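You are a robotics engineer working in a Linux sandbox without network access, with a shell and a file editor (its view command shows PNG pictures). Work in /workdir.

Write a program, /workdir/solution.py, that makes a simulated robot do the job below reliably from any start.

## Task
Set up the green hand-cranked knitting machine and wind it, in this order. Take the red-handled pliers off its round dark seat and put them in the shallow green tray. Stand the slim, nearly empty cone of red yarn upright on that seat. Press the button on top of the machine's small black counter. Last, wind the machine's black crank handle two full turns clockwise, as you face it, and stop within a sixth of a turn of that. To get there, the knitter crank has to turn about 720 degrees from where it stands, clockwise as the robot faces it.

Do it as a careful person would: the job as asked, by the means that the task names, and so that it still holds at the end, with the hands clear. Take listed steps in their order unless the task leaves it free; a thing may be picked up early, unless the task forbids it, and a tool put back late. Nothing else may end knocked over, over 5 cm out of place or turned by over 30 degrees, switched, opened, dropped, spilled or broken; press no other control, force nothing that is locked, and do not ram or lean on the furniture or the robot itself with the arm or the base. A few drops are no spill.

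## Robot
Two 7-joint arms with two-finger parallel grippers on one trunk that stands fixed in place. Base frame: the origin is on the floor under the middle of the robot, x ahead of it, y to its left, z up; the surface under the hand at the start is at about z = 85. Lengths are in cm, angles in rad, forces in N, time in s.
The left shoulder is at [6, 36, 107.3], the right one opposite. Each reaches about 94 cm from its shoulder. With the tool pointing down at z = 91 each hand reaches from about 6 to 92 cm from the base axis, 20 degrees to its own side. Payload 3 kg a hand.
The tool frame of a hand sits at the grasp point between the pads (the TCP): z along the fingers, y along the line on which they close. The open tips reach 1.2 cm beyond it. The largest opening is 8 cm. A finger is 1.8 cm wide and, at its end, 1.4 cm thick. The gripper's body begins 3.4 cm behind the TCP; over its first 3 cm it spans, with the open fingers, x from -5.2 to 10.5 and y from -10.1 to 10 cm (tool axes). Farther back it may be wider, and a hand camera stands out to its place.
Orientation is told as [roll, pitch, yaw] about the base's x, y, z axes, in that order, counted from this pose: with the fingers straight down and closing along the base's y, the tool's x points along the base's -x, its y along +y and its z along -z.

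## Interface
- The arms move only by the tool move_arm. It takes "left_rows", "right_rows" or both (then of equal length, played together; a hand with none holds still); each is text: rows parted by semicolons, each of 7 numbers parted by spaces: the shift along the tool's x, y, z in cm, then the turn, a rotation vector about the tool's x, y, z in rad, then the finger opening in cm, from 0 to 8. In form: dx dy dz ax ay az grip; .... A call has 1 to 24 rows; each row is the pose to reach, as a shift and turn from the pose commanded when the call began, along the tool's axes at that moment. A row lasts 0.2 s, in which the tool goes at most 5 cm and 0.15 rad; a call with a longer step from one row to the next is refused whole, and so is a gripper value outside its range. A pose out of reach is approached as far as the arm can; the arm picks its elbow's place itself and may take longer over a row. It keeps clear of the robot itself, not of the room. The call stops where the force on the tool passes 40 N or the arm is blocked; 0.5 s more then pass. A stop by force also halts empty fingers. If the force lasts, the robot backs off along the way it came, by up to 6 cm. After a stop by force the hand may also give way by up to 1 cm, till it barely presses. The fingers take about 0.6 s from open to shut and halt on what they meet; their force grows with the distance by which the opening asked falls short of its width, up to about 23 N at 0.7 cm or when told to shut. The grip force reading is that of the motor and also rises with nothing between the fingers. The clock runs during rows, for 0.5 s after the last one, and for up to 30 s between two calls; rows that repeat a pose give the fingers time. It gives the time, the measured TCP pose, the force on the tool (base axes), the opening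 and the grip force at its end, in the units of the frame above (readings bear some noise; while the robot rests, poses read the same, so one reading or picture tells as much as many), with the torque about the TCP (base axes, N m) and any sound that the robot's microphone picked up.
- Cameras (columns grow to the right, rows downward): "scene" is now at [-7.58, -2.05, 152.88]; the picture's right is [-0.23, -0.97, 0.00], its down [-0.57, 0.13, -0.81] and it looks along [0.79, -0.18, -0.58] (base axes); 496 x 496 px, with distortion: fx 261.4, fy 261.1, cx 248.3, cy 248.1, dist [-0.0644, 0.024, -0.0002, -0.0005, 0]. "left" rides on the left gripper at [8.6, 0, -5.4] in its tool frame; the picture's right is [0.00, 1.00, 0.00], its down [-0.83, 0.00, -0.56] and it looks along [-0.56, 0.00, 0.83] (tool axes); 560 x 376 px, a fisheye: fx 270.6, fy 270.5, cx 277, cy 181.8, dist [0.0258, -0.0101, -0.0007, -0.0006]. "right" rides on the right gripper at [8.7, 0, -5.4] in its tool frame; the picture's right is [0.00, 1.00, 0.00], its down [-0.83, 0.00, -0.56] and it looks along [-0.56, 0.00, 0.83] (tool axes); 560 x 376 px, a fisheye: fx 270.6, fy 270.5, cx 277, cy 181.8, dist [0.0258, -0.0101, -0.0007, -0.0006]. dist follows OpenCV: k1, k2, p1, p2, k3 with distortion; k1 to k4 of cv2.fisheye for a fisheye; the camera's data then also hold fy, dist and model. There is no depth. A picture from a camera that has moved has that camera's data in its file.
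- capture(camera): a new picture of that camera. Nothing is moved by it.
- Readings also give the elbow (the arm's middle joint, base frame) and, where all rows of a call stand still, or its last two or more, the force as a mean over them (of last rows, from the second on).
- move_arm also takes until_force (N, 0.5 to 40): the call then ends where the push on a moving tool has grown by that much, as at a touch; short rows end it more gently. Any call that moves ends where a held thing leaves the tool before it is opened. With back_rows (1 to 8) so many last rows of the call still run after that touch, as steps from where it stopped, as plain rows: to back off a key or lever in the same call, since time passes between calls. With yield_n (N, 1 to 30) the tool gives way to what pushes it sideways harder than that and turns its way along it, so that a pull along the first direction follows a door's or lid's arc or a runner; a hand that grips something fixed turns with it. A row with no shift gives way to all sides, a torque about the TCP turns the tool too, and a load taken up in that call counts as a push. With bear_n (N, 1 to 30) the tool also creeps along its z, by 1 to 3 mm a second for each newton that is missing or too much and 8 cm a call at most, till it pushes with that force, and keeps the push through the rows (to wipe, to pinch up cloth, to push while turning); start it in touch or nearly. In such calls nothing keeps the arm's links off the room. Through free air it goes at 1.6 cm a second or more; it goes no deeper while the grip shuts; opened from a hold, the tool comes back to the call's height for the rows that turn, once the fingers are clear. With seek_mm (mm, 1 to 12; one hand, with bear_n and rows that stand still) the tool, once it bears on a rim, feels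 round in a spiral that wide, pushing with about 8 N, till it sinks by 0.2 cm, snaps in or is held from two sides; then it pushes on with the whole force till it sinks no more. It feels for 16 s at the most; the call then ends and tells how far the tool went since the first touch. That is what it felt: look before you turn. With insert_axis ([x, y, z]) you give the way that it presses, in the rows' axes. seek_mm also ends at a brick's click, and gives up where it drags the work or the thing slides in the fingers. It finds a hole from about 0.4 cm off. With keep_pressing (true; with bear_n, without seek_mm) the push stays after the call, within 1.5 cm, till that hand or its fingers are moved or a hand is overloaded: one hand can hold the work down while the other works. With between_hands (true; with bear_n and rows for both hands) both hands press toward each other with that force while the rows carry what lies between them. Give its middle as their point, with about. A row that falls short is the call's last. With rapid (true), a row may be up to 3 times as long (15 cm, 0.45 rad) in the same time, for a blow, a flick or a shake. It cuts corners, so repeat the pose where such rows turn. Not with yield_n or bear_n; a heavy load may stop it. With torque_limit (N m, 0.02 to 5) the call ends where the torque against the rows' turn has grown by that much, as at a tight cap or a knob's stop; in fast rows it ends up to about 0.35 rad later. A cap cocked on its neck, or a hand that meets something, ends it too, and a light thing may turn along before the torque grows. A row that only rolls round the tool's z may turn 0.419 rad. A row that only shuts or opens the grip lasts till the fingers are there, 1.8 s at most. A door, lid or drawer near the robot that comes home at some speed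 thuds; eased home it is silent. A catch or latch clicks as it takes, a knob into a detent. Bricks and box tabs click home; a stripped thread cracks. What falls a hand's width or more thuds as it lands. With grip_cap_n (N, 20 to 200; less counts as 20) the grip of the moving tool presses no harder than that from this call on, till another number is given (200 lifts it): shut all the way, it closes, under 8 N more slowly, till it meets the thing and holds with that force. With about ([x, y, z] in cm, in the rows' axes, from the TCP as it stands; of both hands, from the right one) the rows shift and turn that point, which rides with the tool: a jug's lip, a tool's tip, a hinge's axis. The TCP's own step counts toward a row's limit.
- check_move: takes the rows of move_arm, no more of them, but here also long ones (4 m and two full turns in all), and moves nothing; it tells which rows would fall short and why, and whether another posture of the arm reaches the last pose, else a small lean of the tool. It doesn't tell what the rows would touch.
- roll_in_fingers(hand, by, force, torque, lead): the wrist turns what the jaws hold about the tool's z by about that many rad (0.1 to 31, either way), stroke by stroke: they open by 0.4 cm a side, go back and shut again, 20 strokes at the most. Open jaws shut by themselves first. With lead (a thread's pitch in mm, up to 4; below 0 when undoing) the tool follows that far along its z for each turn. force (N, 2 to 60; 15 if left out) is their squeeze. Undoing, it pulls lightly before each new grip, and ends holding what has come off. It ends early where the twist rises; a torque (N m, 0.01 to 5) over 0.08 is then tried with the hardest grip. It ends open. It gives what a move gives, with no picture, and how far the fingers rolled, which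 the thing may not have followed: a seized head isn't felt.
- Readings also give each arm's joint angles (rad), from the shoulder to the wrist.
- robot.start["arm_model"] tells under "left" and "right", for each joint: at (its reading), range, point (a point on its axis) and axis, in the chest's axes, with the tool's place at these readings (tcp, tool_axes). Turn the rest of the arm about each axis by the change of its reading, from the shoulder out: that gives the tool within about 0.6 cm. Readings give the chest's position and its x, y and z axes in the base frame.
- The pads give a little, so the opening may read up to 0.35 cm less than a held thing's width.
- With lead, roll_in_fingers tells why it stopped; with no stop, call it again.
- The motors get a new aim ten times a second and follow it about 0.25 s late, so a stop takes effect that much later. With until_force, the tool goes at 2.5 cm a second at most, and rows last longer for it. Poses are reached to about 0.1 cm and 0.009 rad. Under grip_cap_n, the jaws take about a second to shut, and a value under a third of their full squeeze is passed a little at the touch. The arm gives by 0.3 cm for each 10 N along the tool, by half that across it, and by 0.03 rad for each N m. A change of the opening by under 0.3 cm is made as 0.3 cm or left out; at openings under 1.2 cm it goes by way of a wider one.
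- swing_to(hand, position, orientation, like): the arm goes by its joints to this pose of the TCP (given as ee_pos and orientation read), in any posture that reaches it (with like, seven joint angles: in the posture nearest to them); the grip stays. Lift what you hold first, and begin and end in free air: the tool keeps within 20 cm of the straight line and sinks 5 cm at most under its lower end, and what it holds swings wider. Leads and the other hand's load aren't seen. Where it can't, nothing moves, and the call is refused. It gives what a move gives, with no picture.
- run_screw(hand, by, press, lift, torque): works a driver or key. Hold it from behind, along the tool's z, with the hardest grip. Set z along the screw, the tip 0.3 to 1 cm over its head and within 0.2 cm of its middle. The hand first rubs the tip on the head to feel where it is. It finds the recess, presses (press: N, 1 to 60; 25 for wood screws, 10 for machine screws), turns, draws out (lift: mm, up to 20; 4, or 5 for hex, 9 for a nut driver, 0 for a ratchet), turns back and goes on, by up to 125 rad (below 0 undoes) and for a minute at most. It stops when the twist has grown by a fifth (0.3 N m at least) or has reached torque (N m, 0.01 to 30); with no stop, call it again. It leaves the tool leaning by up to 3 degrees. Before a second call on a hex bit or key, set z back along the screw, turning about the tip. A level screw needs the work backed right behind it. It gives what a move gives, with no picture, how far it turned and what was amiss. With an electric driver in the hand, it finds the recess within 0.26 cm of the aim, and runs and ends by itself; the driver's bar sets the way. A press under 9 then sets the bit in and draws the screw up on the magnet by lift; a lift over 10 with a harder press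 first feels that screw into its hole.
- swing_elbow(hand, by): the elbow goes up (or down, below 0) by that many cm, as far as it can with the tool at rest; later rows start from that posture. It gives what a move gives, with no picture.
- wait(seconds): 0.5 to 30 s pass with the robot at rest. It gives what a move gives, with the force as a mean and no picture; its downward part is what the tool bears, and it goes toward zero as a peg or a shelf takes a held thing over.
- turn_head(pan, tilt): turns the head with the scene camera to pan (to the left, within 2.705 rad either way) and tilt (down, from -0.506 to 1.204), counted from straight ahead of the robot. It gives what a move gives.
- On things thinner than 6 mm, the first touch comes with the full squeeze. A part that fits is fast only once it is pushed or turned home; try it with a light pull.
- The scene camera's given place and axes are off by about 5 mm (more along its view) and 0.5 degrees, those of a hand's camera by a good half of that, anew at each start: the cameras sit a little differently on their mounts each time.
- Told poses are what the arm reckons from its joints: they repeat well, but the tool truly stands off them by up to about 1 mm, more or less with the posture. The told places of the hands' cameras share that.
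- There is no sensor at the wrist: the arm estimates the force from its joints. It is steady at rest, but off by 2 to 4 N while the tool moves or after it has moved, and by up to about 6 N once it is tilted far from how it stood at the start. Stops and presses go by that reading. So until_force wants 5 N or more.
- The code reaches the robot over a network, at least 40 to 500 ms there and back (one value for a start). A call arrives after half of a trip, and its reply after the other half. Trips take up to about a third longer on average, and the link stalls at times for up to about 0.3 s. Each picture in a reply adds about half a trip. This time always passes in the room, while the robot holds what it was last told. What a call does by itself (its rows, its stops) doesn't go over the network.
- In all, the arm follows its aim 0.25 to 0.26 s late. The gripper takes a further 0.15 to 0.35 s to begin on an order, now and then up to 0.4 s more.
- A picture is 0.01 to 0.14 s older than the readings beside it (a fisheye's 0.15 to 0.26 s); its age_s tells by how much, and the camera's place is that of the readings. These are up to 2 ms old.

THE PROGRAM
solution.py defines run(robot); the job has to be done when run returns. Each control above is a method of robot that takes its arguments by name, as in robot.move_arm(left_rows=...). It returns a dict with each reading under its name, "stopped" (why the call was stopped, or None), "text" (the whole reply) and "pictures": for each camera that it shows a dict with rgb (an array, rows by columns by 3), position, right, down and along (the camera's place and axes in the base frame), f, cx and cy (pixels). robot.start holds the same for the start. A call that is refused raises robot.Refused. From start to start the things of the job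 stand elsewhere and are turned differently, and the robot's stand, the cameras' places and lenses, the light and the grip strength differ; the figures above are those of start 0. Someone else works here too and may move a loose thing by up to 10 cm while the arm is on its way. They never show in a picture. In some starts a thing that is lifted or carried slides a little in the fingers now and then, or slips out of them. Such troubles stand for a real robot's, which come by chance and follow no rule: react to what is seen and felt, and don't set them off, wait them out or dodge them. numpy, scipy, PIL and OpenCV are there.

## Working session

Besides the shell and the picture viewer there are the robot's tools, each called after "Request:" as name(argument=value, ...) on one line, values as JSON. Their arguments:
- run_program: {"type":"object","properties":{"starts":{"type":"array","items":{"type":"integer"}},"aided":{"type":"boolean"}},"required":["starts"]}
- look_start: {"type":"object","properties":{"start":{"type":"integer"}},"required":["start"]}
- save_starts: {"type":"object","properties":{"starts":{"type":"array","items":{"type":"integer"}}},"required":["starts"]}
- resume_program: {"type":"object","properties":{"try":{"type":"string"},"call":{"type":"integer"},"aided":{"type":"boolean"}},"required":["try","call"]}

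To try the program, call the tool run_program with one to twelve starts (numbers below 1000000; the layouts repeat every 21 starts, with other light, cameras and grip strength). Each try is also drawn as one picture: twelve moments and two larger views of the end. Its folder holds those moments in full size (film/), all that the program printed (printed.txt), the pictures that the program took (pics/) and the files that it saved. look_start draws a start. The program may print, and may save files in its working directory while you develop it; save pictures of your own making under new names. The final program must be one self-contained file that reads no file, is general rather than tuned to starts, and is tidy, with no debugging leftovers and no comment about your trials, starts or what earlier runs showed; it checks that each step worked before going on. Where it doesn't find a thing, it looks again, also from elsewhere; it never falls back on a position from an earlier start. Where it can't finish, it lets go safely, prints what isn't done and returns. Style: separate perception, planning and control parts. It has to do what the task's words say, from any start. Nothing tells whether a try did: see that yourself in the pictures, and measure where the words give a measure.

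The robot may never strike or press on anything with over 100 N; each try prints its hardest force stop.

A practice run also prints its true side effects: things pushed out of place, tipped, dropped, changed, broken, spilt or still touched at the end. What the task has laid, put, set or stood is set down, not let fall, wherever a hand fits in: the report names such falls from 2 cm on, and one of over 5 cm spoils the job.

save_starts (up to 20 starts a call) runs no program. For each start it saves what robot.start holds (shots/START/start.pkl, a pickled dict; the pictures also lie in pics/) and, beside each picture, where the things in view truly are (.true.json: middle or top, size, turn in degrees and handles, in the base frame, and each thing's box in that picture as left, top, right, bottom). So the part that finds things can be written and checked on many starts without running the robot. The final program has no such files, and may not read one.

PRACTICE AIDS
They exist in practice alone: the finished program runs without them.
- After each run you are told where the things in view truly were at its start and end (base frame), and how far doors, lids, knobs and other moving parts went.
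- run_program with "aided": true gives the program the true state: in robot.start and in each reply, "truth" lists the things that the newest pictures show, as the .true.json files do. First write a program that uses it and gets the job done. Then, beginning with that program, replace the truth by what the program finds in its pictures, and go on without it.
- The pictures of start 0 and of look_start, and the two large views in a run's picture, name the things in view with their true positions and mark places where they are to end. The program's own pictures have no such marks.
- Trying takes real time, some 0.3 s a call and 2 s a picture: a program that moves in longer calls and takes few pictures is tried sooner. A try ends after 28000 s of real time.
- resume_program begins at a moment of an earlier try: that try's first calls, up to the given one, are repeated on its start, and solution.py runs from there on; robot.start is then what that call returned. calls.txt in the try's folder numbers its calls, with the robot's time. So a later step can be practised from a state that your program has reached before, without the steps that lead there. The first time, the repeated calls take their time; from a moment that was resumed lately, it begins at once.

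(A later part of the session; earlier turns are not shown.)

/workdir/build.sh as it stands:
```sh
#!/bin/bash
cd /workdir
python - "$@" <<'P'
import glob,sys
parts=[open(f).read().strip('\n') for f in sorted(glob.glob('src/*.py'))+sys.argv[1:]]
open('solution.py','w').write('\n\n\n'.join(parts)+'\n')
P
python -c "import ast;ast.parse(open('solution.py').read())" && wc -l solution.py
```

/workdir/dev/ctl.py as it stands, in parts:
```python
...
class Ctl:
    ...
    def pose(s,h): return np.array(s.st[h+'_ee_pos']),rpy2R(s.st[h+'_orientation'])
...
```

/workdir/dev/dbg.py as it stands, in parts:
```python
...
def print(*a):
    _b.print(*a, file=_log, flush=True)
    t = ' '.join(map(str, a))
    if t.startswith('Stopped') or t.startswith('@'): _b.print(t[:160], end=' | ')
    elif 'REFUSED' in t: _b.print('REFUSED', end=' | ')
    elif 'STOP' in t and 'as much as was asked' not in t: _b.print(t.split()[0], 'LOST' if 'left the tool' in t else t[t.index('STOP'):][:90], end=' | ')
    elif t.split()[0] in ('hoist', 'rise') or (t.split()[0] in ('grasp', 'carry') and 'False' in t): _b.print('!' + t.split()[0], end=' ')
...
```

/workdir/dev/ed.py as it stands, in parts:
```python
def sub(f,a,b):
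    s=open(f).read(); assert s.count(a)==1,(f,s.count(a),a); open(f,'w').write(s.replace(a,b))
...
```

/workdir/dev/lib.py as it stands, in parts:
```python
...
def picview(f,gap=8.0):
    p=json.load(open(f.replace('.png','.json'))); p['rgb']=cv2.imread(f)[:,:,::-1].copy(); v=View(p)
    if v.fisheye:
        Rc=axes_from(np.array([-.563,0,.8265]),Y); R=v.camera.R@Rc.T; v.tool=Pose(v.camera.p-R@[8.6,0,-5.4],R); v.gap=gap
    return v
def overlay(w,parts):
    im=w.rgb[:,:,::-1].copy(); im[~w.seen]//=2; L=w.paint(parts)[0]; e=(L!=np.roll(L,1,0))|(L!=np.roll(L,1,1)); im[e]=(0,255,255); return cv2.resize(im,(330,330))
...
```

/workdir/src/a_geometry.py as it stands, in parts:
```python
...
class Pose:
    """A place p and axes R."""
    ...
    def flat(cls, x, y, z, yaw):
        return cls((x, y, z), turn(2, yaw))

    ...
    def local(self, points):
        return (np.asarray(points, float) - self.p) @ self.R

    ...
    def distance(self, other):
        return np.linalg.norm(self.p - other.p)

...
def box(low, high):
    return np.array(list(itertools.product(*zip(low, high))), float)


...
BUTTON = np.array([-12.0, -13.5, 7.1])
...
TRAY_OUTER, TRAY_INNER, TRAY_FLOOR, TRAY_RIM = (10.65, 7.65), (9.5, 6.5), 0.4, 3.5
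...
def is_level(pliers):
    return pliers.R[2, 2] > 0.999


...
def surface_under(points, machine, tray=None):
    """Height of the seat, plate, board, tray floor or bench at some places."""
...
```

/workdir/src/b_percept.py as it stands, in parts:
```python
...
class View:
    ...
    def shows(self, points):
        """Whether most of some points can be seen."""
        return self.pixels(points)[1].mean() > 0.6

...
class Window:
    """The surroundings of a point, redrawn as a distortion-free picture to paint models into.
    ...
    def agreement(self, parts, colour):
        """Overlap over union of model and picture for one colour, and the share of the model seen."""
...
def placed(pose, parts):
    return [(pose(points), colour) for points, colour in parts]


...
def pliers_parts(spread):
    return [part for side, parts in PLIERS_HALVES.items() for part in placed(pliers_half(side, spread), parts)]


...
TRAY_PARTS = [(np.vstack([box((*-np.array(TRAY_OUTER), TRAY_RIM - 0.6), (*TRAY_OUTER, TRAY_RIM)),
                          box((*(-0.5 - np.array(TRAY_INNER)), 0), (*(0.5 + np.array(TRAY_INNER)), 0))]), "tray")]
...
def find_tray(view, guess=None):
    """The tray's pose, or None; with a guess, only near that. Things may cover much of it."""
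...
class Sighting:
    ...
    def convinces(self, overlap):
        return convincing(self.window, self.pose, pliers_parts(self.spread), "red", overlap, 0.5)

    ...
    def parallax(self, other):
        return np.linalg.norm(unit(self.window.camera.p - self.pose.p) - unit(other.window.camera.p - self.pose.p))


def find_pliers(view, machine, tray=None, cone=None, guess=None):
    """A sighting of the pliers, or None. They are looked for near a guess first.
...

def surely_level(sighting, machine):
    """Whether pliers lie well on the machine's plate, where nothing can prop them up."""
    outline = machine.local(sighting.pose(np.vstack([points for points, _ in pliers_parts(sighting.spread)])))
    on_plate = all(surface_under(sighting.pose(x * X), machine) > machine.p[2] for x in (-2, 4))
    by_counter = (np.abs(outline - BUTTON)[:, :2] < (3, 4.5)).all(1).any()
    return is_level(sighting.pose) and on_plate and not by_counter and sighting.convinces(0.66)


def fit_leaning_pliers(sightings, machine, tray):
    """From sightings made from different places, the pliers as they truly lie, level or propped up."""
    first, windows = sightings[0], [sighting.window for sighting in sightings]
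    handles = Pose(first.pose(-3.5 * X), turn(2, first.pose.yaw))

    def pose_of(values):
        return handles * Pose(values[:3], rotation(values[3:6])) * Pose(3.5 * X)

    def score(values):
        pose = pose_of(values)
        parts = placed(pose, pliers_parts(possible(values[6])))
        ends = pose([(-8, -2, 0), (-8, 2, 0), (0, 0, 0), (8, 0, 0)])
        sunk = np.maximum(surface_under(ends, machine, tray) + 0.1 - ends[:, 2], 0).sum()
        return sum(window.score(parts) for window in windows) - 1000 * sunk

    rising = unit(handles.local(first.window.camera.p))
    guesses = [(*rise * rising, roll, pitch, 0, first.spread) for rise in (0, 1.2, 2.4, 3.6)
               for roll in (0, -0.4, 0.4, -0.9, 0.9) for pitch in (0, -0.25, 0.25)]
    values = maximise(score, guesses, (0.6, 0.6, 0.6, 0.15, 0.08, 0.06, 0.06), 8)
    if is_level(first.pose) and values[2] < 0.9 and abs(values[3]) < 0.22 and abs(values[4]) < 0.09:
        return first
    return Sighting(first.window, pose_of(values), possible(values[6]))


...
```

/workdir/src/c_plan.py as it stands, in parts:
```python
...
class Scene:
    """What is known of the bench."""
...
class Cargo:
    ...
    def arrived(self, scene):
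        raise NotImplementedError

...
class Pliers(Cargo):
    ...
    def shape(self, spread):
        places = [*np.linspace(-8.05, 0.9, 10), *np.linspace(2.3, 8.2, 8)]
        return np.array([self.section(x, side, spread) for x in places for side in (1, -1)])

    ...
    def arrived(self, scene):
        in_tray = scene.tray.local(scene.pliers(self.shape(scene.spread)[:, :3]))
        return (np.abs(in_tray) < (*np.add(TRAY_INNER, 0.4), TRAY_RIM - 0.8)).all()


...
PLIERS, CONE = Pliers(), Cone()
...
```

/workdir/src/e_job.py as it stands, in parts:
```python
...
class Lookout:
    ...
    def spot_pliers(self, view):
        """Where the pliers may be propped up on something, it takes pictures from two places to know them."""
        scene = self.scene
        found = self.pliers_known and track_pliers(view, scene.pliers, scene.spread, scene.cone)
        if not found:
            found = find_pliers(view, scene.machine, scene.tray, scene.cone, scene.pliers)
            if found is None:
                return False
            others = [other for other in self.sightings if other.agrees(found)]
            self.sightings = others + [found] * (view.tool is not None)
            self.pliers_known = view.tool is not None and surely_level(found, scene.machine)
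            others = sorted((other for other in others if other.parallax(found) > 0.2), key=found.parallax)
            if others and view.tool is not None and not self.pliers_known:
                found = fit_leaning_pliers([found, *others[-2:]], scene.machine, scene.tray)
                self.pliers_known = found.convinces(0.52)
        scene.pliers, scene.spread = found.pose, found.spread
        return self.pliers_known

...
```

```bash
cd /workdir && sed -n 150,342p src/c_plan.py; sed -n 135,195p src/b_percept.py
```

```text
    return Pose((x, y, level + 0.2 - (tips[:, 2] - tips[:, 3]).min()), axes)


@dataclass(frozen=True)
class Grip:
    """A way to take a thing. The poses are the tool's, in the thing's own axes."""
    reach: Pose        # where the open fingers go
    hold: Pose         # once they are shut, which may settle the thing between them
    opening: float     # to come with
    release: float     # opening that lets go
    width: float       # of what lies between the shut pads
    shape: np.ndarray  # spheres that cover the held thing, in its own axes
    sag: float = 0.0   # by which it may hang lower than that

    @property
    def stroke(self):
        """Spheres that cover the fingers on their way from open to shut, in the tool's axes."""
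        return np.vstack([finger_spheres(gap) for gap in np.linspace(self.opening, self.width, 4)])

    @property
    def load(self):
        """The held thing's spheres in the tool's axes."""
        return np.column_stack([self.hold.local(self.shape[:, :3]), self.shape[:, 3]])


class Cargo:
    """A thing to be carried."""
    name: str
    heights: tuple  # over the seat, at which it may be carried
    leeway: float   # by which the hand may stop short of a grip

    def stations(self, tool):
        """The poses at which the hand stops to look on its way to a grip, far ones first."""
        raise NotImplementedError

    def grips(self, scene):
        """(cost, grip) pairs for carrying it."""
        raise NotImplementedError

    def pinches(self, scene, shoulder):
        """(cost, grip) pairs that are good enough for shifting it."""
        raise NotImplementedError

    def pulls(self, scene):
        """Lengths by which it may be shifted."""
        raise NotImplementedError

    def propped(self, scene):
        """Whether it rests on something that it has to be lifted off."""
        return False

    def better_shifted(self, scene, attempt):
        """Whether to shift it first, where it offers only grips in which it may sag."""
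        return attempt == 0

    def righting(self, scene):
        """The turn to give it while it is shifted."""
        return np.eye(3)

    def hardship(self, pose, scene, shoulder, room):
        """How hard it is to take at a pose."""
        raise NotImplementedError

    def goals(self, scene, grip):
        """(cost, pose) pairs at which it is in its place."""
        raise NotImplementedError

    def arrived(self, scene):
        raise NotImplementedError

    def approach(self, tool, step=2.0):
        stops = [*self.stations(tool), tool]
        return stops[:1] + [pose for a, b in zip(stops, stops[1:]) for pose in line(a, b, step)]


class Pliers(Cargo):
    name, heights, leeway = "pliers", (3.0, 5.0, 9.0, 18.0), 0.6
    HANDLES = np.array([(x, side * y, z) for x, y, z, _ in PLIERS_HANDLE for side in (1, -1)])
    # Where they can be gripped, best first: cost, x, and the halves that lie between the pads.
    SITES = ((0.0, 0.2, (1, -1)), (2.0, -2.0, (1, -1)), (4.0, -4.0, (1, -1)),
             *((cost, x, (side,)) for cost, x in ((4.5, -1.0), (5.0, -3.0), (6.5, -5.5)) for side in (1, -1)))
    # Where they can be pinched to shift them: cost, x, the most skew, the opening to come with.
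    PINCHES = ((0.0, 4.8, 0.95, OPEN), (0.8, 5.8, 0.95, OPEN), (1.0, 5.4, 0.25, 4.6),
               (0.0, -0.3, 0.4, OPEN), (0.0, -4.5, 0.35, OPEN), (0.2, -6.5, 0.38, OPEN))
    # Propped up, they are best lifted by the jaws: that holds both halves however they roll in the fingers.
    PROPPED_PINCHES = ((0.0, 6.5, 0.3, OPEN), (1.0, 6.5, 0.2, 4.6), (6.0, -0.3, 0.2, OPEN), (6.0, -4.5, 0.2, OPEN))
    # What the fingers and the hand need beside them for the best grip.
    ELBOW_ROOM = np.array([(0, side * y, z, r) for y, z, r in ((4, 1.7, 0), (8.5, 8, 2.5)) for side in (1, -1)])
    # Points over the ground that they may cover once they are let go and settle.
    FOOTPRINT = np.array(list(itertools.product(np.linspace(-11, 11, 9), np.linspace(-6, 6, 5), [3.0], [0.0])))

    def stations(self, tool):
        return [tool.backed(way).moved(way * Z) for way in (6.0, 2.0)]

    def pulls(self, scene):
        return (22, 17, 13, 9) if self.propped(scene) else (7, 4)

    def propped(self, scene):
        return not is_level(scene.pliers)

    def better_shifted(self, scene, attempt):
        """Propped pliers hardly are: pinched at one end, they may hook what they lie on with the other."""
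        return attempt % 4 == 3 if self.propped(scene) else attempt == 0

    @staticmethod
    def section(x, side, spread):
        """The sphere that covers one half at some place along it."""
        if x > PLIERS_HEAD[0][0]:
            radius = np.interp(x, *zip(*PLIERS_HEAD)) / 2
            y = -radius
        else:
            xs, ys, _, radii = np.array(PLIERS_HANDLE[::-1]).T
            y, radius = np.interp(x, xs, ys), np.interp(x, xs, radii)
        return np.array([*pliers_half(side, spread)((x, side * y, 0)), radius])

    def shape(self, spread):
        places = [*np.linspace(-8.05, 0.9, 10), *np.linspace(2.3, 8.2, 8)]
        return np.array([self.section(x, side, spread) for x in places for side in (1, -1)])

    def grips(self, scene):
        """From above, across both halves, which shuts the pliers, or across one handle."""
        pliers = scene.pliers
        unrolled = turn(2, pliers.yaw) @ turn(1, -np.arcsin(pliers.R[2, 0]))
        for site_cost, x, sides in self.SITES:
            shuts = len(sides) == 2
            spread = 0.0 if shuts else scene.spread
            lying, held = (np.array([self.section(x, side, s) for side in sides]) for s in (scene.spread, spread))
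            span, width = (np.ptp(spheres[:, 1]) + 2 * spheres[0, 3] for spheres in (lying, held))
            site, contacts, shape = held[:, :3].mean(0), pliers(lying[:, :3]), self.shape(spread)
            frame = Pose((*contacts.mean(0)[:2], contacts[:, 2].min()), unrolled) * Pose(-site)
            depths, sag = [PLIERS_RISE], 2.0 * (abs(x) > 1) if shuts else 6.0
            if self.propped(scene):
                depths, sag = (1.8, 1.3, 0.9, 0.5), min(4 + 2 * abs(x) + 2 * (not shuts), 12)
                if shuts:  # between the pads, leaning pliers tend to roll on edge
                    site_cost += 14 * max(abs(pliers.R[2, 1]) - 0.2, 0) + 0.8 * abs(x)
            openings = [opening for opening in (span + 3.2, span + 1.3) if opening < OPEN + 2]
            for depth, opening, pitch, roll, over in itertools.product(
                    depths, np.minimum(openings, OPEN), np.radians(np.arange(-36, 37, 6)),
                    np.radians([0, -4, 4]), (True, False)):
                hold = resting(turn(0, roll) @ aimed(0, pitch, over), site, -depth, opening)
                cost = 2.5 * abs(pitch) + 20 * abs(roll) + 0.8 * (opening < span + 2) + 1.5 * (depths[0] - depth) ** 2
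                yield site_cost + cost, Grip(pliers.inverse() * frame * hold, hold, opening,
                                             min(opening, width + 1.5), width, shape, sag)

    def pinches(self, scene, shoulder):
        """Also askew and far from their middle; the fingers turn the pliers as they shut."""
        pliers, shape, propped = scene.pliers, self.shape(0.0), self.propped(scene)
        for (site_cost, site, most_skew, opening), share, half_turn, pitch, roll, over in itertools.product(
                self.PROPPED_PINCHES if propped else self.PINCHES, (0, -0.5, 0.5, -0.65, 0.65, -0.8, 0.8, -1, 1),
                (0, np.pi), np.radians([0, 15, 25, 35, 42, 47, 51]), np.radians([0, -3, 3, -6, 6]), (True, False)):
            point, skew = pliers(site * X), share * most_skew
            if abs(wrap(pliers.yaw + skew + half_turn - bearing(point - shoulder))) < (1.3 if pitch else np.pi / 2):
                level = max(point[2] - PLIERS_RISE - 0.6 * propped, surface_under(point, scene.machine, scene.tray))
                axes = turn(2, pliers.yaw + skew + half_turn) @ turn(0, roll) @ aimed(0, pitch, over)
                pinch = resting(axes, point, level, opening)
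                pinched = Pose(point, turn(2, skew) @ pliers.R) * Pose(-site * X)
                _, y, _, radius = self.section(site, 1, 0.0)
                width, sag = 2 * (abs(y) + radius), 6.0 * (propped and site < PLIERS_HEAD[0][0])
                yield (site_cost + 1.5 * share ** 2 + pitch + 4 * abs(roll),
                       Grip(pliers.inverse() * pinch, pinched.inverse() * pinch,
                            opening, min(opening, width + 1.5 if propped else 6.2), width, shape, sag))

    def righting(self, scene):
        """Level lengthwise, and rolled back as far as the hand may lean, so that they settle on the same face."""
        pliers = scene.pliers
        roll = np.arctan2(pliers.R[2, 1], pliers.R[2, 2])
        return turn(2, pliers.yaw) @ turn(0, roll - np.clip(roll, -0.35, 0.35)) @ pliers.R.T

    def hardship(self, pose, scene, shoulder, room):
        remoteness = max(np.hypot(*(pose.p - shoulder)[:2]) - 62, 0)
        askew = abs(wrap(2 * (bearing(pose.p - shoulder) - pose.yaw))) / 2
        astride_seat = max(2.5 - abs(np.hypot(*scene.machine.local(pose(X))[:2]) - SEAT_RADIUS), 0)
        crowding = max(2 - room.clearance(carried(self.ELBOW_ROOM, pose.p, turn(2, pose.yaw))), 0)
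        if self.propped(scene):
            ground = carried(self.FOOTPRINT, np.append(pose.p[:2], room.floor), turn(2, pose.yaw))
            crowding += 10 * np.maximum(3 - room.clearance(ground[:, None]), 0).mean()
        return 0.3 * remoteness + 3 * askew * min(remoteness / 5, 1) + astride_seat + 1.5 * crowding

    def goals(self, scene, grip):
        """On the tray's floor; the more room round them, the cheaper."""
        tips = along([grip.hold], finger_spheres(grip.release))[0]
        height = TRAY_FLOOR + max(PLIERS_RISE, 0.2 - (tips[:, 2] - tips[:, 3]).min())
        for yaw, half_turn in itertools.product(np.radians([0, -18, 18, -27, 27]), (0, np.pi)):
            spheres = carried(grip.shape, np.zeros(3), turn(2, yaw + half_turn))
            low, high = (spheres[:, :2] - spheres[:, 3:]).min(0), (spheres[:, :2] + spheres[:, 3:]).max(0)
            spare = (TRAY_INNER - (high - low) / 2).min()
            if spare > 0.4:
                yield 4 * (1.3 - spare), scene.tray * Pose.flat(*(-(low + high) / 2), height, yaw + half_turn)

    def arrived(self, scene):
        in_tray = scene.tray.local(scene.pliers(self.shape(scene.spread)[:, :3]))
        return (np.abs(in_tray) < (*np.add(TRAY_INNER, 0.4), TRAY_RIM - 0.8)).all()

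        image, colours = np.zeros((self.size, self.size), np.uint8), list(dict.fromkeys(c for _, c in parts))
        for points, colour in parts:
            local = self.camera.local(points)
            uv = local[:, :2] / np.maximum(local[:, 2:], 1.0) * self.focal + self.size / 2
            hull = cv2.convexHull(np.round(uv * 16).astype(np.int32))
            cv2.fillConvexPoly(image, hull, colours.index(colour) + 1, shift=4)
        return image, colours

    def votes(self, colour):
        """Per pixel: 1 for this colour, -1 against it, 0 where nothing is known."""
        if colour not in self._votes:
            votes = np.zeros(self.seen.shape) if colour is None else 2 * likeness(self.rgb, colour) - 1
            self._votes[colour] = (votes * self.seen).astype(np.float32)
        return self._votes[colour]

    def score(self, parts):
        image, colours = self.paint(parts)
        return sum(self.votes(colour)[image == number].sum() for number, colour in enumerate(colours, 1))

    def agreement(self, parts, colour):
        """Overlap over union of model and picture for one colour, and the share of the model seen."""
        image, colours = self.paint(parts)
        model, shown = image == colours.index(colour) + 1, self.votes(colour) > 0
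        near = cv2.dilate(model.astype(np.uint8), np.ones((self.size // 8,) * 2, np.uint8)) > 0
        union = ((model & self.seen) | (shown & near)).sum()
        return (model & shown).sum() / max(union, 1), (model & self.seen).sum() / max(model.sum(), 1)


def climb(score, start, steps, halvings=5):
    """Pattern search for the values that maximise a score."""
    best, steps = np.array(start, float), np.array(steps, float)
    top = score(best)
    for _ in range(halvings):
        for _ in range(12):
            before = best
            for move in np.vstack([np.diag(steps), -np.diag(steps)]):
                if move.any() and (value := score(best + move)) > top:
                    best, top = best + move, value
            if best is before:
                break
            if (value := score(2 * best - before)) > top:
                best, top = 2 * best - before, value
        steps = steps / 2
    return best, top


def placed(pose, parts):
    return [(pose(points), colour) for points, colour in parts]


def maximise(score, guesses, steps, tries=4):
    """The values that score highest, searched from the best of some guesses."""
    guesses = sorted(guesses, key=score, reverse=True)[:tries]
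    rough = max((climb(score, guess, steps, 2) for guess in guesses), key=lambda found: found[1])
    return climb(score, rough[0], np.array(steps) / 2)[0]


def fit(window, parts, pose_of, guesses, steps, tries=4):
    """The pose at which a rigid model best matches a window."""
    return pose_of(*maximise(lambda values: window.score(placed(pose_of(*values), parts)), guesses, steps, tries))
```

```bash
cd /workdir && cat > dev/re121.py <<'P'
exec(open('dev/lib.py').read())
R='runs/039_start121/pics/%03d_left.png'
m=Pose([86,-5,85]); tray0=Pose.flat(53.7,26.3,85,np.radians(96)); cone=Pose([56.7,-13.9,85])
ims=[]
for grp in ((66,68,70),(93,96,98),(111,114,116),(139,141,144)):
    vs=[picview(R%i) for i in grp]
    trays=[find_tray(v,tray0) for v in vs]
    print(grp,[None if t is None else (t.p[:2].round(2).tolist(),round(np.degrees(t.yaw),1)) for t in trays])
    tray=trays[1]; S=[]
    for v in (vs[0],vs[2]):
        f=find_pliers(v,m,tray,cone,None); S.append(f)
        sc=Scene(m,tray,cone,f.pose,f.spread,0.0)
        print('  ',f.pose.p,np.degrees(f.pose.yaw).round(),round(f.spread,2),f.window.agreement(placed(f.pose,pliers_parts(f.spread)),'red'),PLIERS.arrived(sc),np.abs(tray.local(f.pose(PLIERS.shape(f.spread)[:,:3]))).max(0))
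    f=fit_leaning_pliers(S[::-1],m,tray); sc=Scene(m,tray,cone,f.pose,f.spread,0.0)
    print('  lean',S[0].parallax(S[1]),f.pose.p,f.pose.R[2],PLIERS.arrived(sc),np.abs(tray.local(f.pose(PLIERS.shape(f.spread)[:,:3]))).max(0))
    ims.append(np.hstack([overlay(s.window,placed(s.pose,pliers_parts(s.spread))) for s in S]+[overlay(s.window,placed(f.pose,pliers_parts(f.spread))) for s in S]+[overlay(Window(vs[1],tray.p+3.5*Z,19,size=300),placed(tray,TRAY_PARTS))]))
cv2.imwrite('/tmp/show.png',np.vstack(ims))
P
python dev/re121.py
```

```text
(66, 68, 70) [([53.75, 26.21], np.float64(96.0)), ([53.89, 26.11], np.float64(95.3)), ([54.03, 25.92], np.float64(96.7))]
   [53.6  26.29 86.2 ] -83.0 0.02 (np.float64(0.8128689492325856), np.float64(1.0)) True [8.3  2.65 1.2 ]
   [54.26 26.23 86.2 ] -83.0 0.0 (np.float64(0.7733281493001555), np.float64(1.0)) True [8.19 2.31 1.2 ]
  lean 0.20304481161909146 [53.88 26.45 87.29] [ 0.04 -0.07  1.  ] True [8.42 2.24 2.63]
(93, 96, 98) [([53.7, 26.49], np.float64(95.3)), ([54.08, 26.07], np.float64(96.0)), ([54.08, 26.02], np.float64(96.0))]
   [52.79 25.6  86.2 ] -112.0 0.03 (np.float64(0.8290479499652537), np.float64(1.0)) True [7.78 5.57 1.2 ]
   [53.64 25.36 86.2 ] -111.0 0.02 (np.float64(0.7813467492260062), np.float64(1.0)) True [8.13 5.11 1.2 ]
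  lean 0.4930769896761789 [53.25 25.6  87.74] [-0.03 -0.15  0.99] False [7.88 4.92 3.29]
(111, 114, 116) [([55.48, 25.55], np.float64(97.4)), ([55.58, 25.74], np.float64(96.0)), ([55.53, 25.36], np.float64(96.0))]
   [55.09 25.47 86.2 ] -112.0 0.05 (np.float64(0.796045197740113), np.float64(1.0)) True [7.95 5.28 1.2 ]
   [55.11 24.81 86.2 ] -111.0 0.03 (np.float64(0.7809597523219814), np.float64(1.0)) True [8.36 5.11 1.2 ]
  lean 0.40676523323215713 [55.11 24.81 86.2 ] [0. 0. 1.] True [8.36 5.11 1.2 ]
(139, 141, 144) [([55.72, 25.41], np.float64(96.0)), ([55.86, 25.5], np.float64(96.2)), ([55.9, 25.22], np.float64(96.0))]
   [55.29 25.42 86.2 ] -111.0 0.02 (np.float64(0.7606318347509113), np.float64(1.0)) True [8.11 4.96 1.2 ]
   [55.35 24.9  86.2 ] -110.0 0.01 (np.float64(0.7805630543771693), np.float64(1.0)) True [8.08 4.86 1.2 ]
  lean 0.543681357302666 [55.35 24.9  86.2 ] [0. 0. 1.] True [8.08 4.86 1.2 ]
```

View /tmp/show.png

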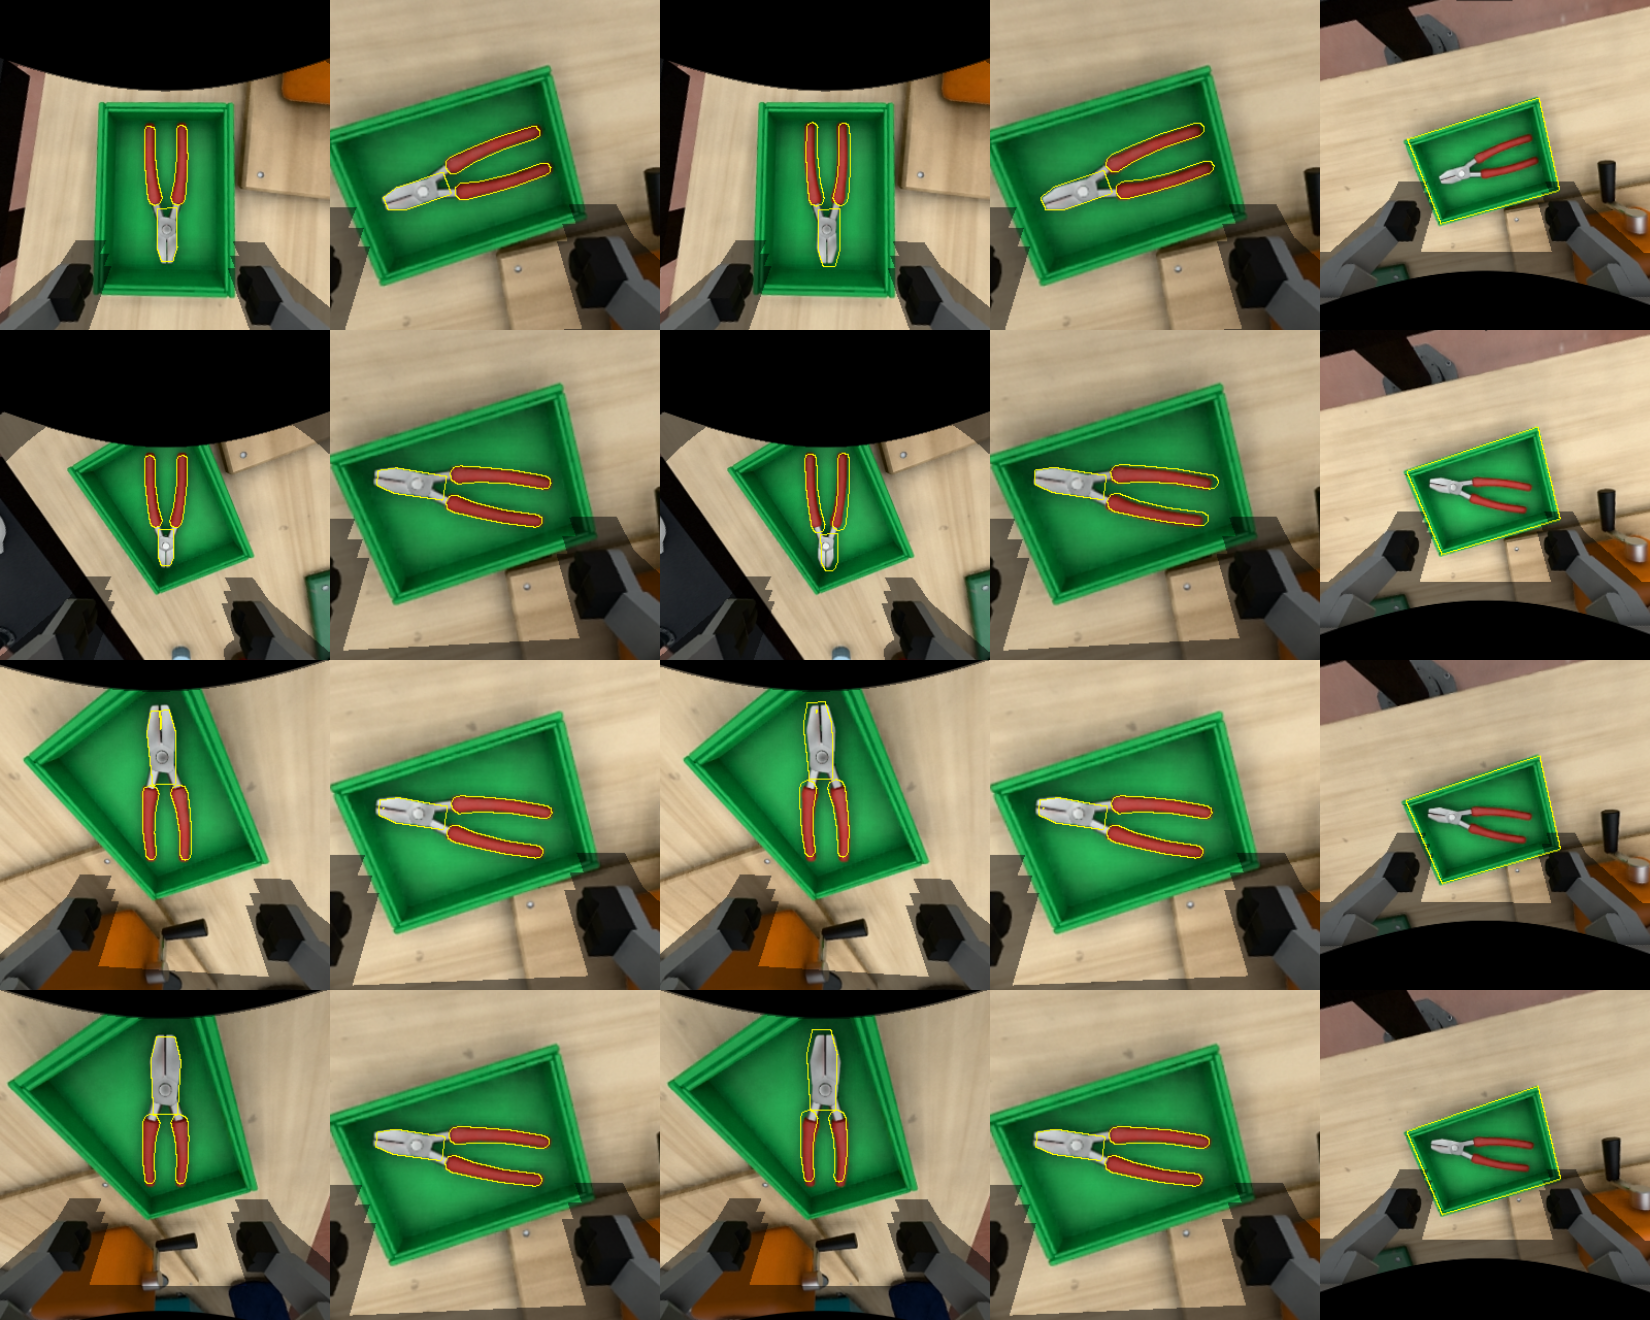

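```bash
cd /workdir && cat dev/ed.py; python - <<'P'
exec(open('dev/ed.py').read())
s=open(B).read()
a=s.index("def surely_level("); b=s.index("def fit_leaning_pliers(")
s=s[:a]+'''def surely_level(view, sighting, machine, tray):
    """Whether pliers lie where nothing can prop them up: well on the machine's plate, or well in the tray."""
    if not (is_level(sighting.pose) and sighting.convinces(0.66)):
        return False
    outline = sighting.pose(np.vstack([points for points, _ in pliers_parts(sighting.spread)]))
    if all(surface_under(sighting.pose(x * X), machine) > machine.p[2] for x in (-2, 4)):
        return not (np.abs(machine.local(outline) - BUTTON)[:, :2] < (3, 4.5)).all(1).any()
    return sighting.pose.distance(tray) < TRAY_INNER[1] and within_tray(view, outline, tray)


def within_tray(view, points, guess):
    """Whether points lie over the floor of the tray as this picture shows it, and show clear of its rim."""
    tray = find_tray(view, guess)
    if tray is None:
        return False
    eye, points = tray.local(view.camera.p), tray.local(points)
    at_rim = eye + (points - eye) * (TRAY_RIM - eye[2]) / (points[:, 2:] - eye[2])
    return (np.maximum(np.abs(at_rim), np.abs(points) - 0.3)[:, :2] < TRAY_INNER).all()


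'''+s[b:]
open(B,'w').write(s)
sub(E,"surely_level(found, scene.machine)","surely_level(view, found, scene.machine, scene.tray)")
P
ls runs | tail -30; ls runs/035_start8/pics | head -20; head -c 1500 runs/035_start8/log.txt; cat dev/dbg.py
```

```text
def sub(f,a,b):
    s=open(f).read(); assert s.count(a)==1,(f,s.count(a),a); open(f,'w').write(s.replace(a,b))
def between(f,a,b,new):
    s=open(f).read(); i=s.index(a); j=s.index(b,i) if b else len(s); open(f,'w').write(s[:i]+new+s[j:])
A,B,C,D,E=['/workdir/src/'+n+'.py' for n in ('a_geometry','b_percept','c_plan','d_control','e_job')]
033_start20
033_start6
033_start8
034_start1
034_start13
034_start16
034_start20
034_start6
034_start8
035_start1
035_start13
035_start16
035_start20
035_start6
035_start8
036_start110
037_start110
038_start6
039_start116
039_start117
039_start118
039_start119
039_start120
039_start121
039_start122
039_start123
039_start124
039_start125
039_start126
039_start127
   #1 swing_to l n=1 t=2.1 p=[29.34, 13.1, 126.61] o=[0.105, -0.091, 0.037] F=[-0.2, -1.2, -2.5] gap=7.99/0.0 q=[ 0.55 -0.7   0.2   2.2  -0.01  1.64  0.74] d=0.02
   #2 swing_to l n=1 t=3.8 p=[38.39, 32.34, 126.93] o=[0.063, -0.024, 0.293] F=[1.4, 0.3, -0.4] gap=7.99/0.1 q=[-0.   -0.7   0.1   2.2  -0.    1.64  0.37] d=0.00
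   #3 swing_to l n=1 t=5.7 p=[33.76, 53.01, 126.98] o=[-0.002, 0.002, 0.547] F=[-0.4, 0.7, -2.5] gap=7.99/0.1 q=[-0.53 -0.7  -0.01  2.2  -0.01  1.64  0.01] d=0.02
   #4 swing_to r n=1 t=7.0 p=[37.94, -42.72, 127.03] o=[-0.009, -0.001, -0.01] F=[0.1, 0.8, -0.1] gap=7.99/0.2 q=[-0.1  -0.7  -0.06  2.2  -0.05  1.64 -0.14] d=0.00
   #5 swing_to r n=1 t=8.6 p=[33.68, -53.02, 127.06] o=[0.0, -0.003, -0.553] F=[0.6, 1.7, 0.8] gap=7.99/0.1 q=[-0.53 -0.7  -0.01  2.2  -0.01  1.64  0.01] d=0.02
   #6 turn_head r n=1 t=10.0 p=[33.7, -52.98, 127.07] o=[-0.002, -0.004, -0.55] F=[0.6, 1.4, 0.3] gap=7.99/0.0
   #7 capture scene
      true pliers [78.7, -20.3, 87.9] -79.0 1
      true nearly empty cone [50.3, -23.1, 93.7] -64.0 0
spot cone True mid [ 49.44 -24.11  93.7 ] tilt 0 to 0 
spot tray True [43.25 -1.   85.  ] rpy [  0.   0. 127.] 
   #8 swing_to r n=1 t=12.6 p=[38.99, -26.96, 110.4] o=[-0.002, 0.021, 0.263] F=[0.3, 0.6, 1.7] gap=7.99/0.0 q=[ 0.17 -0.67  0.08  2.6   0.05  1.23 -0.04] d=0.00
   #9 capture right
      true passed sample tray [43.7, 0.2, 86.7] -52.0 0
spot cone True mid [ 49.96 -22.99  93.7 ] tilt 0 to 0 
search cone -> None (0.2s)
   #10 swing_to r n=1

# ---- development only ----
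import time as _time
np.set_printoptions(precision=2, suppress=True, linewidth=200)
import builtins as _b
_log = open('log.txt', 'w'); _TRUE = {}
def print(*a):
    _b.print(*a, file=_log, flush=True)
    t = ' '.join(map(str, a))
    if t.startswith('Stopped') or t.startswith('@'): _b.print(t[:160], end=' | ')
    elif 'REFUSED' in t: _b.print('REFUSED', end=' | ')
    elif 'STOP' in t and 'as much as was asked' not in t: _b.print(t.split()[0], 'LOST' if 'left the tool' in t else t[t.index('STOP'):][:90], end=' | ')
    elif t.split()[0] in ('hoist', 'rise') or (t.split()[0] in ('grasp', 'carry') and 'False' in t): _b.print('!' + t.split()[0], end=' ')
class _Spy:
    def __init__(s, r): s.r, s.start, s.Refused, s.n, s.hand, s.last = r, r.start, r.Refused, 0, 'left', _TRUE
    def __getattr__(s, name):
        f = getattr(s.r, name)
        def call(**kw):
            try: t = f(**kw)
            except s.Refused as e:
                print('   REFUSED', name, str(e)[:200], kw.get('position'), kw.get('like')); raise
            s.n += 1
            h = kw.get('hand') or ('left' if 'left_rows' in kw else 'right' if 'right_rows' in kw else s.hand); s.hand = h
            if name == 'capture':
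                print(f'   #{s.n} capture', kw['camera'])
                for x in t.get('truth', []):
                    if x['name'] in ('pliers', 'nearly empty cone', 'passed sample tray') and 'centre' in x and s.last.get(x['name']) != (v := (x['centre'], x.get('yaw'), x.get('tilt'))):
                        s.last[x['name']] = v; print('      true', x['name'], *v)
            else:
                rows = kw.get(h + '_rows', '')
                print(f"   #{s.n} {name} {h[0]} n={rows.count(';') + 1} t={t['time']} p={t[h + '_ee_pos']} o={t[h + '_orientation']} F={t[h + '_wrist_force']} gap={t[h + '_finger_gap']}/{t[h + '_finger_force']}"
                      + (f" q={np.array(t[h + '_joint angles'])} d={np.abs(np.array(t[h + '_joint angles']) - kw['like']).max():.2f}" if name == 'swing_to' else '')
                      + (f" STOP {t['stopped']}" if t['stopped'] else '')
                      + ''.join(f' {k}={v}' for k, v in t.items() if 'sound' in k or 'heard' in k))
            return t
        return call
_run = run
def run(robot): _run(_Spy(robot))
def _wrap(cls, name, show=lambda s, r: r):
    f = getattr(cls, name)
    def g(*a, **k):
        t = _time.process_time(); r = f(*a, **k)
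        print(f'{name}', *[x if isinstance(x, (str, int, float)) else getattr(x, 'name', '') for x in a[1:]], '->', show(a[0], r), f'({_time.process_time() - t:.1f}s)')
        return r
    setattr(cls, name, g)
def _ps(p): return None if p is None else f'{p.p} rpy {np.degrees(Rotation.from_matrix(p.R).as_euler("xyz")).round()}'
def _cs(c): return f'mid {c(8.7 * Z)} tilt {np.degrees(np.arccos(min(c.R[2, 2], 1))):.0f} to {np.degrees(bearing(c.R[:, 2])):.0f}'
def _gs(x): return f'grip {x.hold.p} op {x.opening:.1f} w {x.width:.1f}' if isinstance(x, Grip) else (x.droop, x.swivel) if isinstance(x, Fork) else type(x).__name__
_spot = Lookout.spot
def _sp(s, name, *a):
    b = getattr(s.scene, name); r = _spot(s, name, *a); p = getattr(s.scene, name)
    print('spot', name, r, None if p is b else _cs(p) if name == 'cone' else _ps(p), f'spread {s.scene.spread:.2f}' if name == 'pliers' else ''); return r
Lookout.spot = _sp
_wrap(Lookout, 'refine_machine', lambda s, r: (r, _ps(s.scene.machine)))
_wrap(Lookout, 'crank', lambda s, r: (r, round(float(np.degrees(s.scene.crank)))))
_wrap(Lookout, 'search')
_wrap(Mover, 'best_plan', lambda s, r: r and (r[0], r[1], [_gs(x) for x in r[2:]]))
for _n in ('grasp', 'hoist', 'let_go', 'press_button', 'wind', 'check', 'land_pliers'): _wrap(Job, _n)
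_wrap(Job, 'convey_cone', lambda s, r: r[0])
_wrap(Job, 'carry', lambda s, r: r[0])
_wrap(Mover, 'rise')
_fb = find_button
def find_button(v, m):
    r = _fb(v, m); print('button', r, m(BUTTON)); return r
_fh = find_held_cone
def find_held_cone(v, g):
    r = _fh(v, g); print('held cone', r and _cs(r), 'assumed', _cs(g)); return r
_wrap(Lookout, 'tray_unmoved')ls: cannot access 'runs/035_start8/pics': No such file or directory
```

```bash
cd /workdir && ls -d runs/*/pics; cat dev/rim.py; cat > dev/re39.py <<'P'
exec(open('dev/lib.py').read())
END={116:((86,25),(43.5,45.3,1)),117:((81,0),(41,35.4,41)),118:((81,10),(44.5,34.3,66)),119:((81,0),(43.6,23.6,-9)),120:((81,5),(54.6,27.9,-32)),121:((86,-5),(54.6,26,96)),
122:((76,5),(41.6,39.1,-109)),123:((86,0),(48,26.7,-163)),124:((76,-15),(35.2,15.8,-105)),125:((86,0),(59.6,15.2,-4)),126:((86,0),(56.7,8.8,82)),127:((91,10),(71.8,32,-88))}
for s in map(int,sys.argv[1:]):
    m=Pose([*END[s][0],85]); t=END[s][1]; tray=Pose.flat(t[0],t[1],85,np.radians(t[2])); o=[]
    for f in sorted(glob.glob(f'runs/039_start{s}/pics/*[tt].png')):
        v=picview(f)
        if np.linalg.norm(v.camera.p-tray.p)>40 or not v.shows(tray(box((-8,-5,1),(8,5,1)))): continue
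        p=find_pliers(v,m,tray,None,None)
        if p and p.pose.distance(tray)<12: o.append((f[-13:-4].strip('/'),bool(surely_level(v,p,m,tray)),round(float(p.window.agreement(placed(p.pose,pliers_parts(p.spread)),'red')[0]),2)))
    print(s,o,flush=True)
P
(OMP_NUM_THREADS=1 python dev/re39.py 116 117 118 119 120 121 > /tmp/a.txt 2>&1 & OMP_NUM_THREADS=1 python dev/re39.py 122 123 124 125 126 127 > /tmp/b.txt 2>&1; wait); cat /tmp/a.txt /tmp/b.txt
```

```text
runs/039_start116/pics
runs/039_start117/pics
runs/039_start118/pics
runs/039_start119/pics
runs/039_start120/pics
runs/039_start121/pics
runs/039_start122/pics
runs/039_start123/pics
runs/039_start124/pics
runs/039_start125/pics
runs/039_start126/pics
runs/039_start127/pics


# ---- development only: recovery drill for pliers dropped near the tray's rim ----
def run(robot):
    job = Job(_Spy(robot)); body, scene = job.body, job.scene
    rng = np.random.default_rng(int(abs(robot.start['pictures']['scene']['f']) * 1000) + int(robot.start['pictures']['scene']['rgb'].sum()))
    count = []; h = job.handle
    def handle(cargo, hand, posture, grip, way=None):
        count.append(('S' if way else 'C') + f'{grip.hold.p[0]:.0f}' + ('h' if grip.width < 2 and not way else '') + (f'~{grip.sag:.0f}' if grip.sag else '')); print('go', count[-1], _TRUE['pliers'], _ps(scene.pliers), _TRUE['passed sample tray'] if 'passed sample tray' in _TRUE else '')
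        return h(cargo, hand, posture, grip, way)
    job.handle = handle
    job.prepare(); job.bring(PLIERS)
    for k in range(4):
        plan = job.mover.best_plan(lambda p: p.transfer(PLIERS), 0)
        if plan is None: print('@no re-pick'); break
        hand, posture, grip = plan
        job.mover.go(hand, posture)
        if not job.grasp(hand, PLIERS, grip): job.let_go(hand, PLIERS, grip); job.review(PLIERS, hand, False); continue
        top = body.tool(hand).moved(4.9 * Z); body.reach(hand, top)
        room = job.mover.planner(hand).room('pliers')
        for _ in range(300):
            way = turn(2, rng.uniform(-0.7, 0.7)) @ unit((scene.machine.p - top.p) * (1, 1, 0))
            end = Pose(top.p + rng.uniform(4, 17) * way, turn(2, rng.uniform(-0.9, 0.9)) @ top.R)
            path = line(top, end) + [end.moved(2 * way)] + [end.moved(-2 * way * i) for i in (1, 2)]
            over = np.abs(scene.tray.local(along([end], grip.load)[0][:, :3])[:, :2]) < TRAY_INNER
            if 0.1 < over.all(1).mean() < 0.75 and room.clearance(along(path, np.vstack([grip.load, HAND_SPHERES]))).min() > 0.7 and job.mover.planner(hand).can_follow(path, 'pliers'): break
        else: print('@no drop site'); end = top
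        t_before = _TRUE['passed sample tray']
        body.reach(hand, end.moved(2 * way)); o = body.tool(hand)
        body._play(hand, [(*o.local(o.p - way * d + up * Z), 0, 0, 0, g) for d, up, g in ((1.5, 0, 6.5), (3, 0, 6.5), (4.5, 1, 6.5), (5, 4, 6.5), (5, 6, 0), (5, 6, 0), (5, 6, 0))])
        body.held_width(hand); scene.pliers = job.resting_under(hand, grip); job.let_go(hand, PLIERS, grip)
        count[:] = []; n = body.robot.n
        def moved(a, b): return f'{np.linalg.norm(np.subtract(a[0], b[0])):.1f}/{abs(a[1] - b[1]):.0f}'
        try:
            job.review(PLIERS, hand, False); tr, t_drop = _TRUE['pliers'], _TRUE['passed sample tray']
            print(f'@n{n} at {scene.tray.local(tr[0]).round(0)} t{tr[2]} tray {moved(t_before, t_drop)}')
            job.plan_for = lambda c, a: Job.plan_for(job, c, a + 1)
            job.bring(PLIERS)
            print(f'@ok {" ".join(count)} t{_TRUE["pliers"][2]} tray {moved(t_drop, _TRUE["passed sample tray"])}')
        except Unfinished as e:
            print(f'@FAIL {" ".join(count)} {e}'); break
    job.clear_hands()
116 [('041_left', True, 0.7), ('044_left', True, 0.69), ('046_left', True, 0.69)]
117 [('062_left', True, 0.75), ('065_left', True, 0.72), ('067_left', True, 0.72)]
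118 [('031_left', False, 0.87), ('040_left', True, 0.75), ('043_left', True, 0.73), ('045_left', True, 0.72)]
119 [('043_right', False, 0.56), ('052_right', True, 0.74), ('057_left', True, 0.71), ('059_left', True, 0.71)]
120 [('034_left', False, 0.57), ('042_left', True, 0.72), ('045_left', True, 0.7), ('047_left', True, 0.69), ('049_left', True, 0.69)]
121 [('057_left', False, 0.52), ('066_left', True, 0.81), ('068_left', True, 0.78), ('070_left', True, 0.77), ('074_left', True, 0.82), ('076_left', True, 0.83), ('093_left', True, 0.83), ('096_left', True, 0.79), ('098_left', True, 0.78), ('102_left', True, 0.82), ('104_left', False, 0.58), ('111_left', True, 0.8), ('114_left', True, 0.79), ('116_left', True, 0.78), ('121_left', True, 0.82), ('123_left', True, 0.67), ('139_left', True, 0.76), ('141_left', True, 0.78), ('144_left', True, 0.78)]
122 [('045_left', True, 0.71), ('048_left', True, 0.72), ('050_left', True, 0.73)]
123 [('061_left', True, 0.74), ('065_left', True, 0.72), ('067_left', True, 0.7), ('069_left', True, 0.72)]
124 [('053_right', True, 0.74), ('060_left', True, 0.69), ('062_left', True, 0.68)]
125 [('066_left', True, 0.78), ('070_left', True, 0.74), ('073_left', True, 0.73)]
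126 [('043_left', True, 0.76), ('045_left', True, 0.75), ('048_left', True, 0.74)]
127 [('059_left', True, 0.72), ('062_left', True, 0.71), ('064_left', True, 0.69)]
```

```bash
cd /workdir && ./build.sh dev/dbg.py dev/rim.py; df -h /workdir | tail -1
```

```text
2240 solution.py
/dev/vda        252G  1.9G   80G   3% /
```

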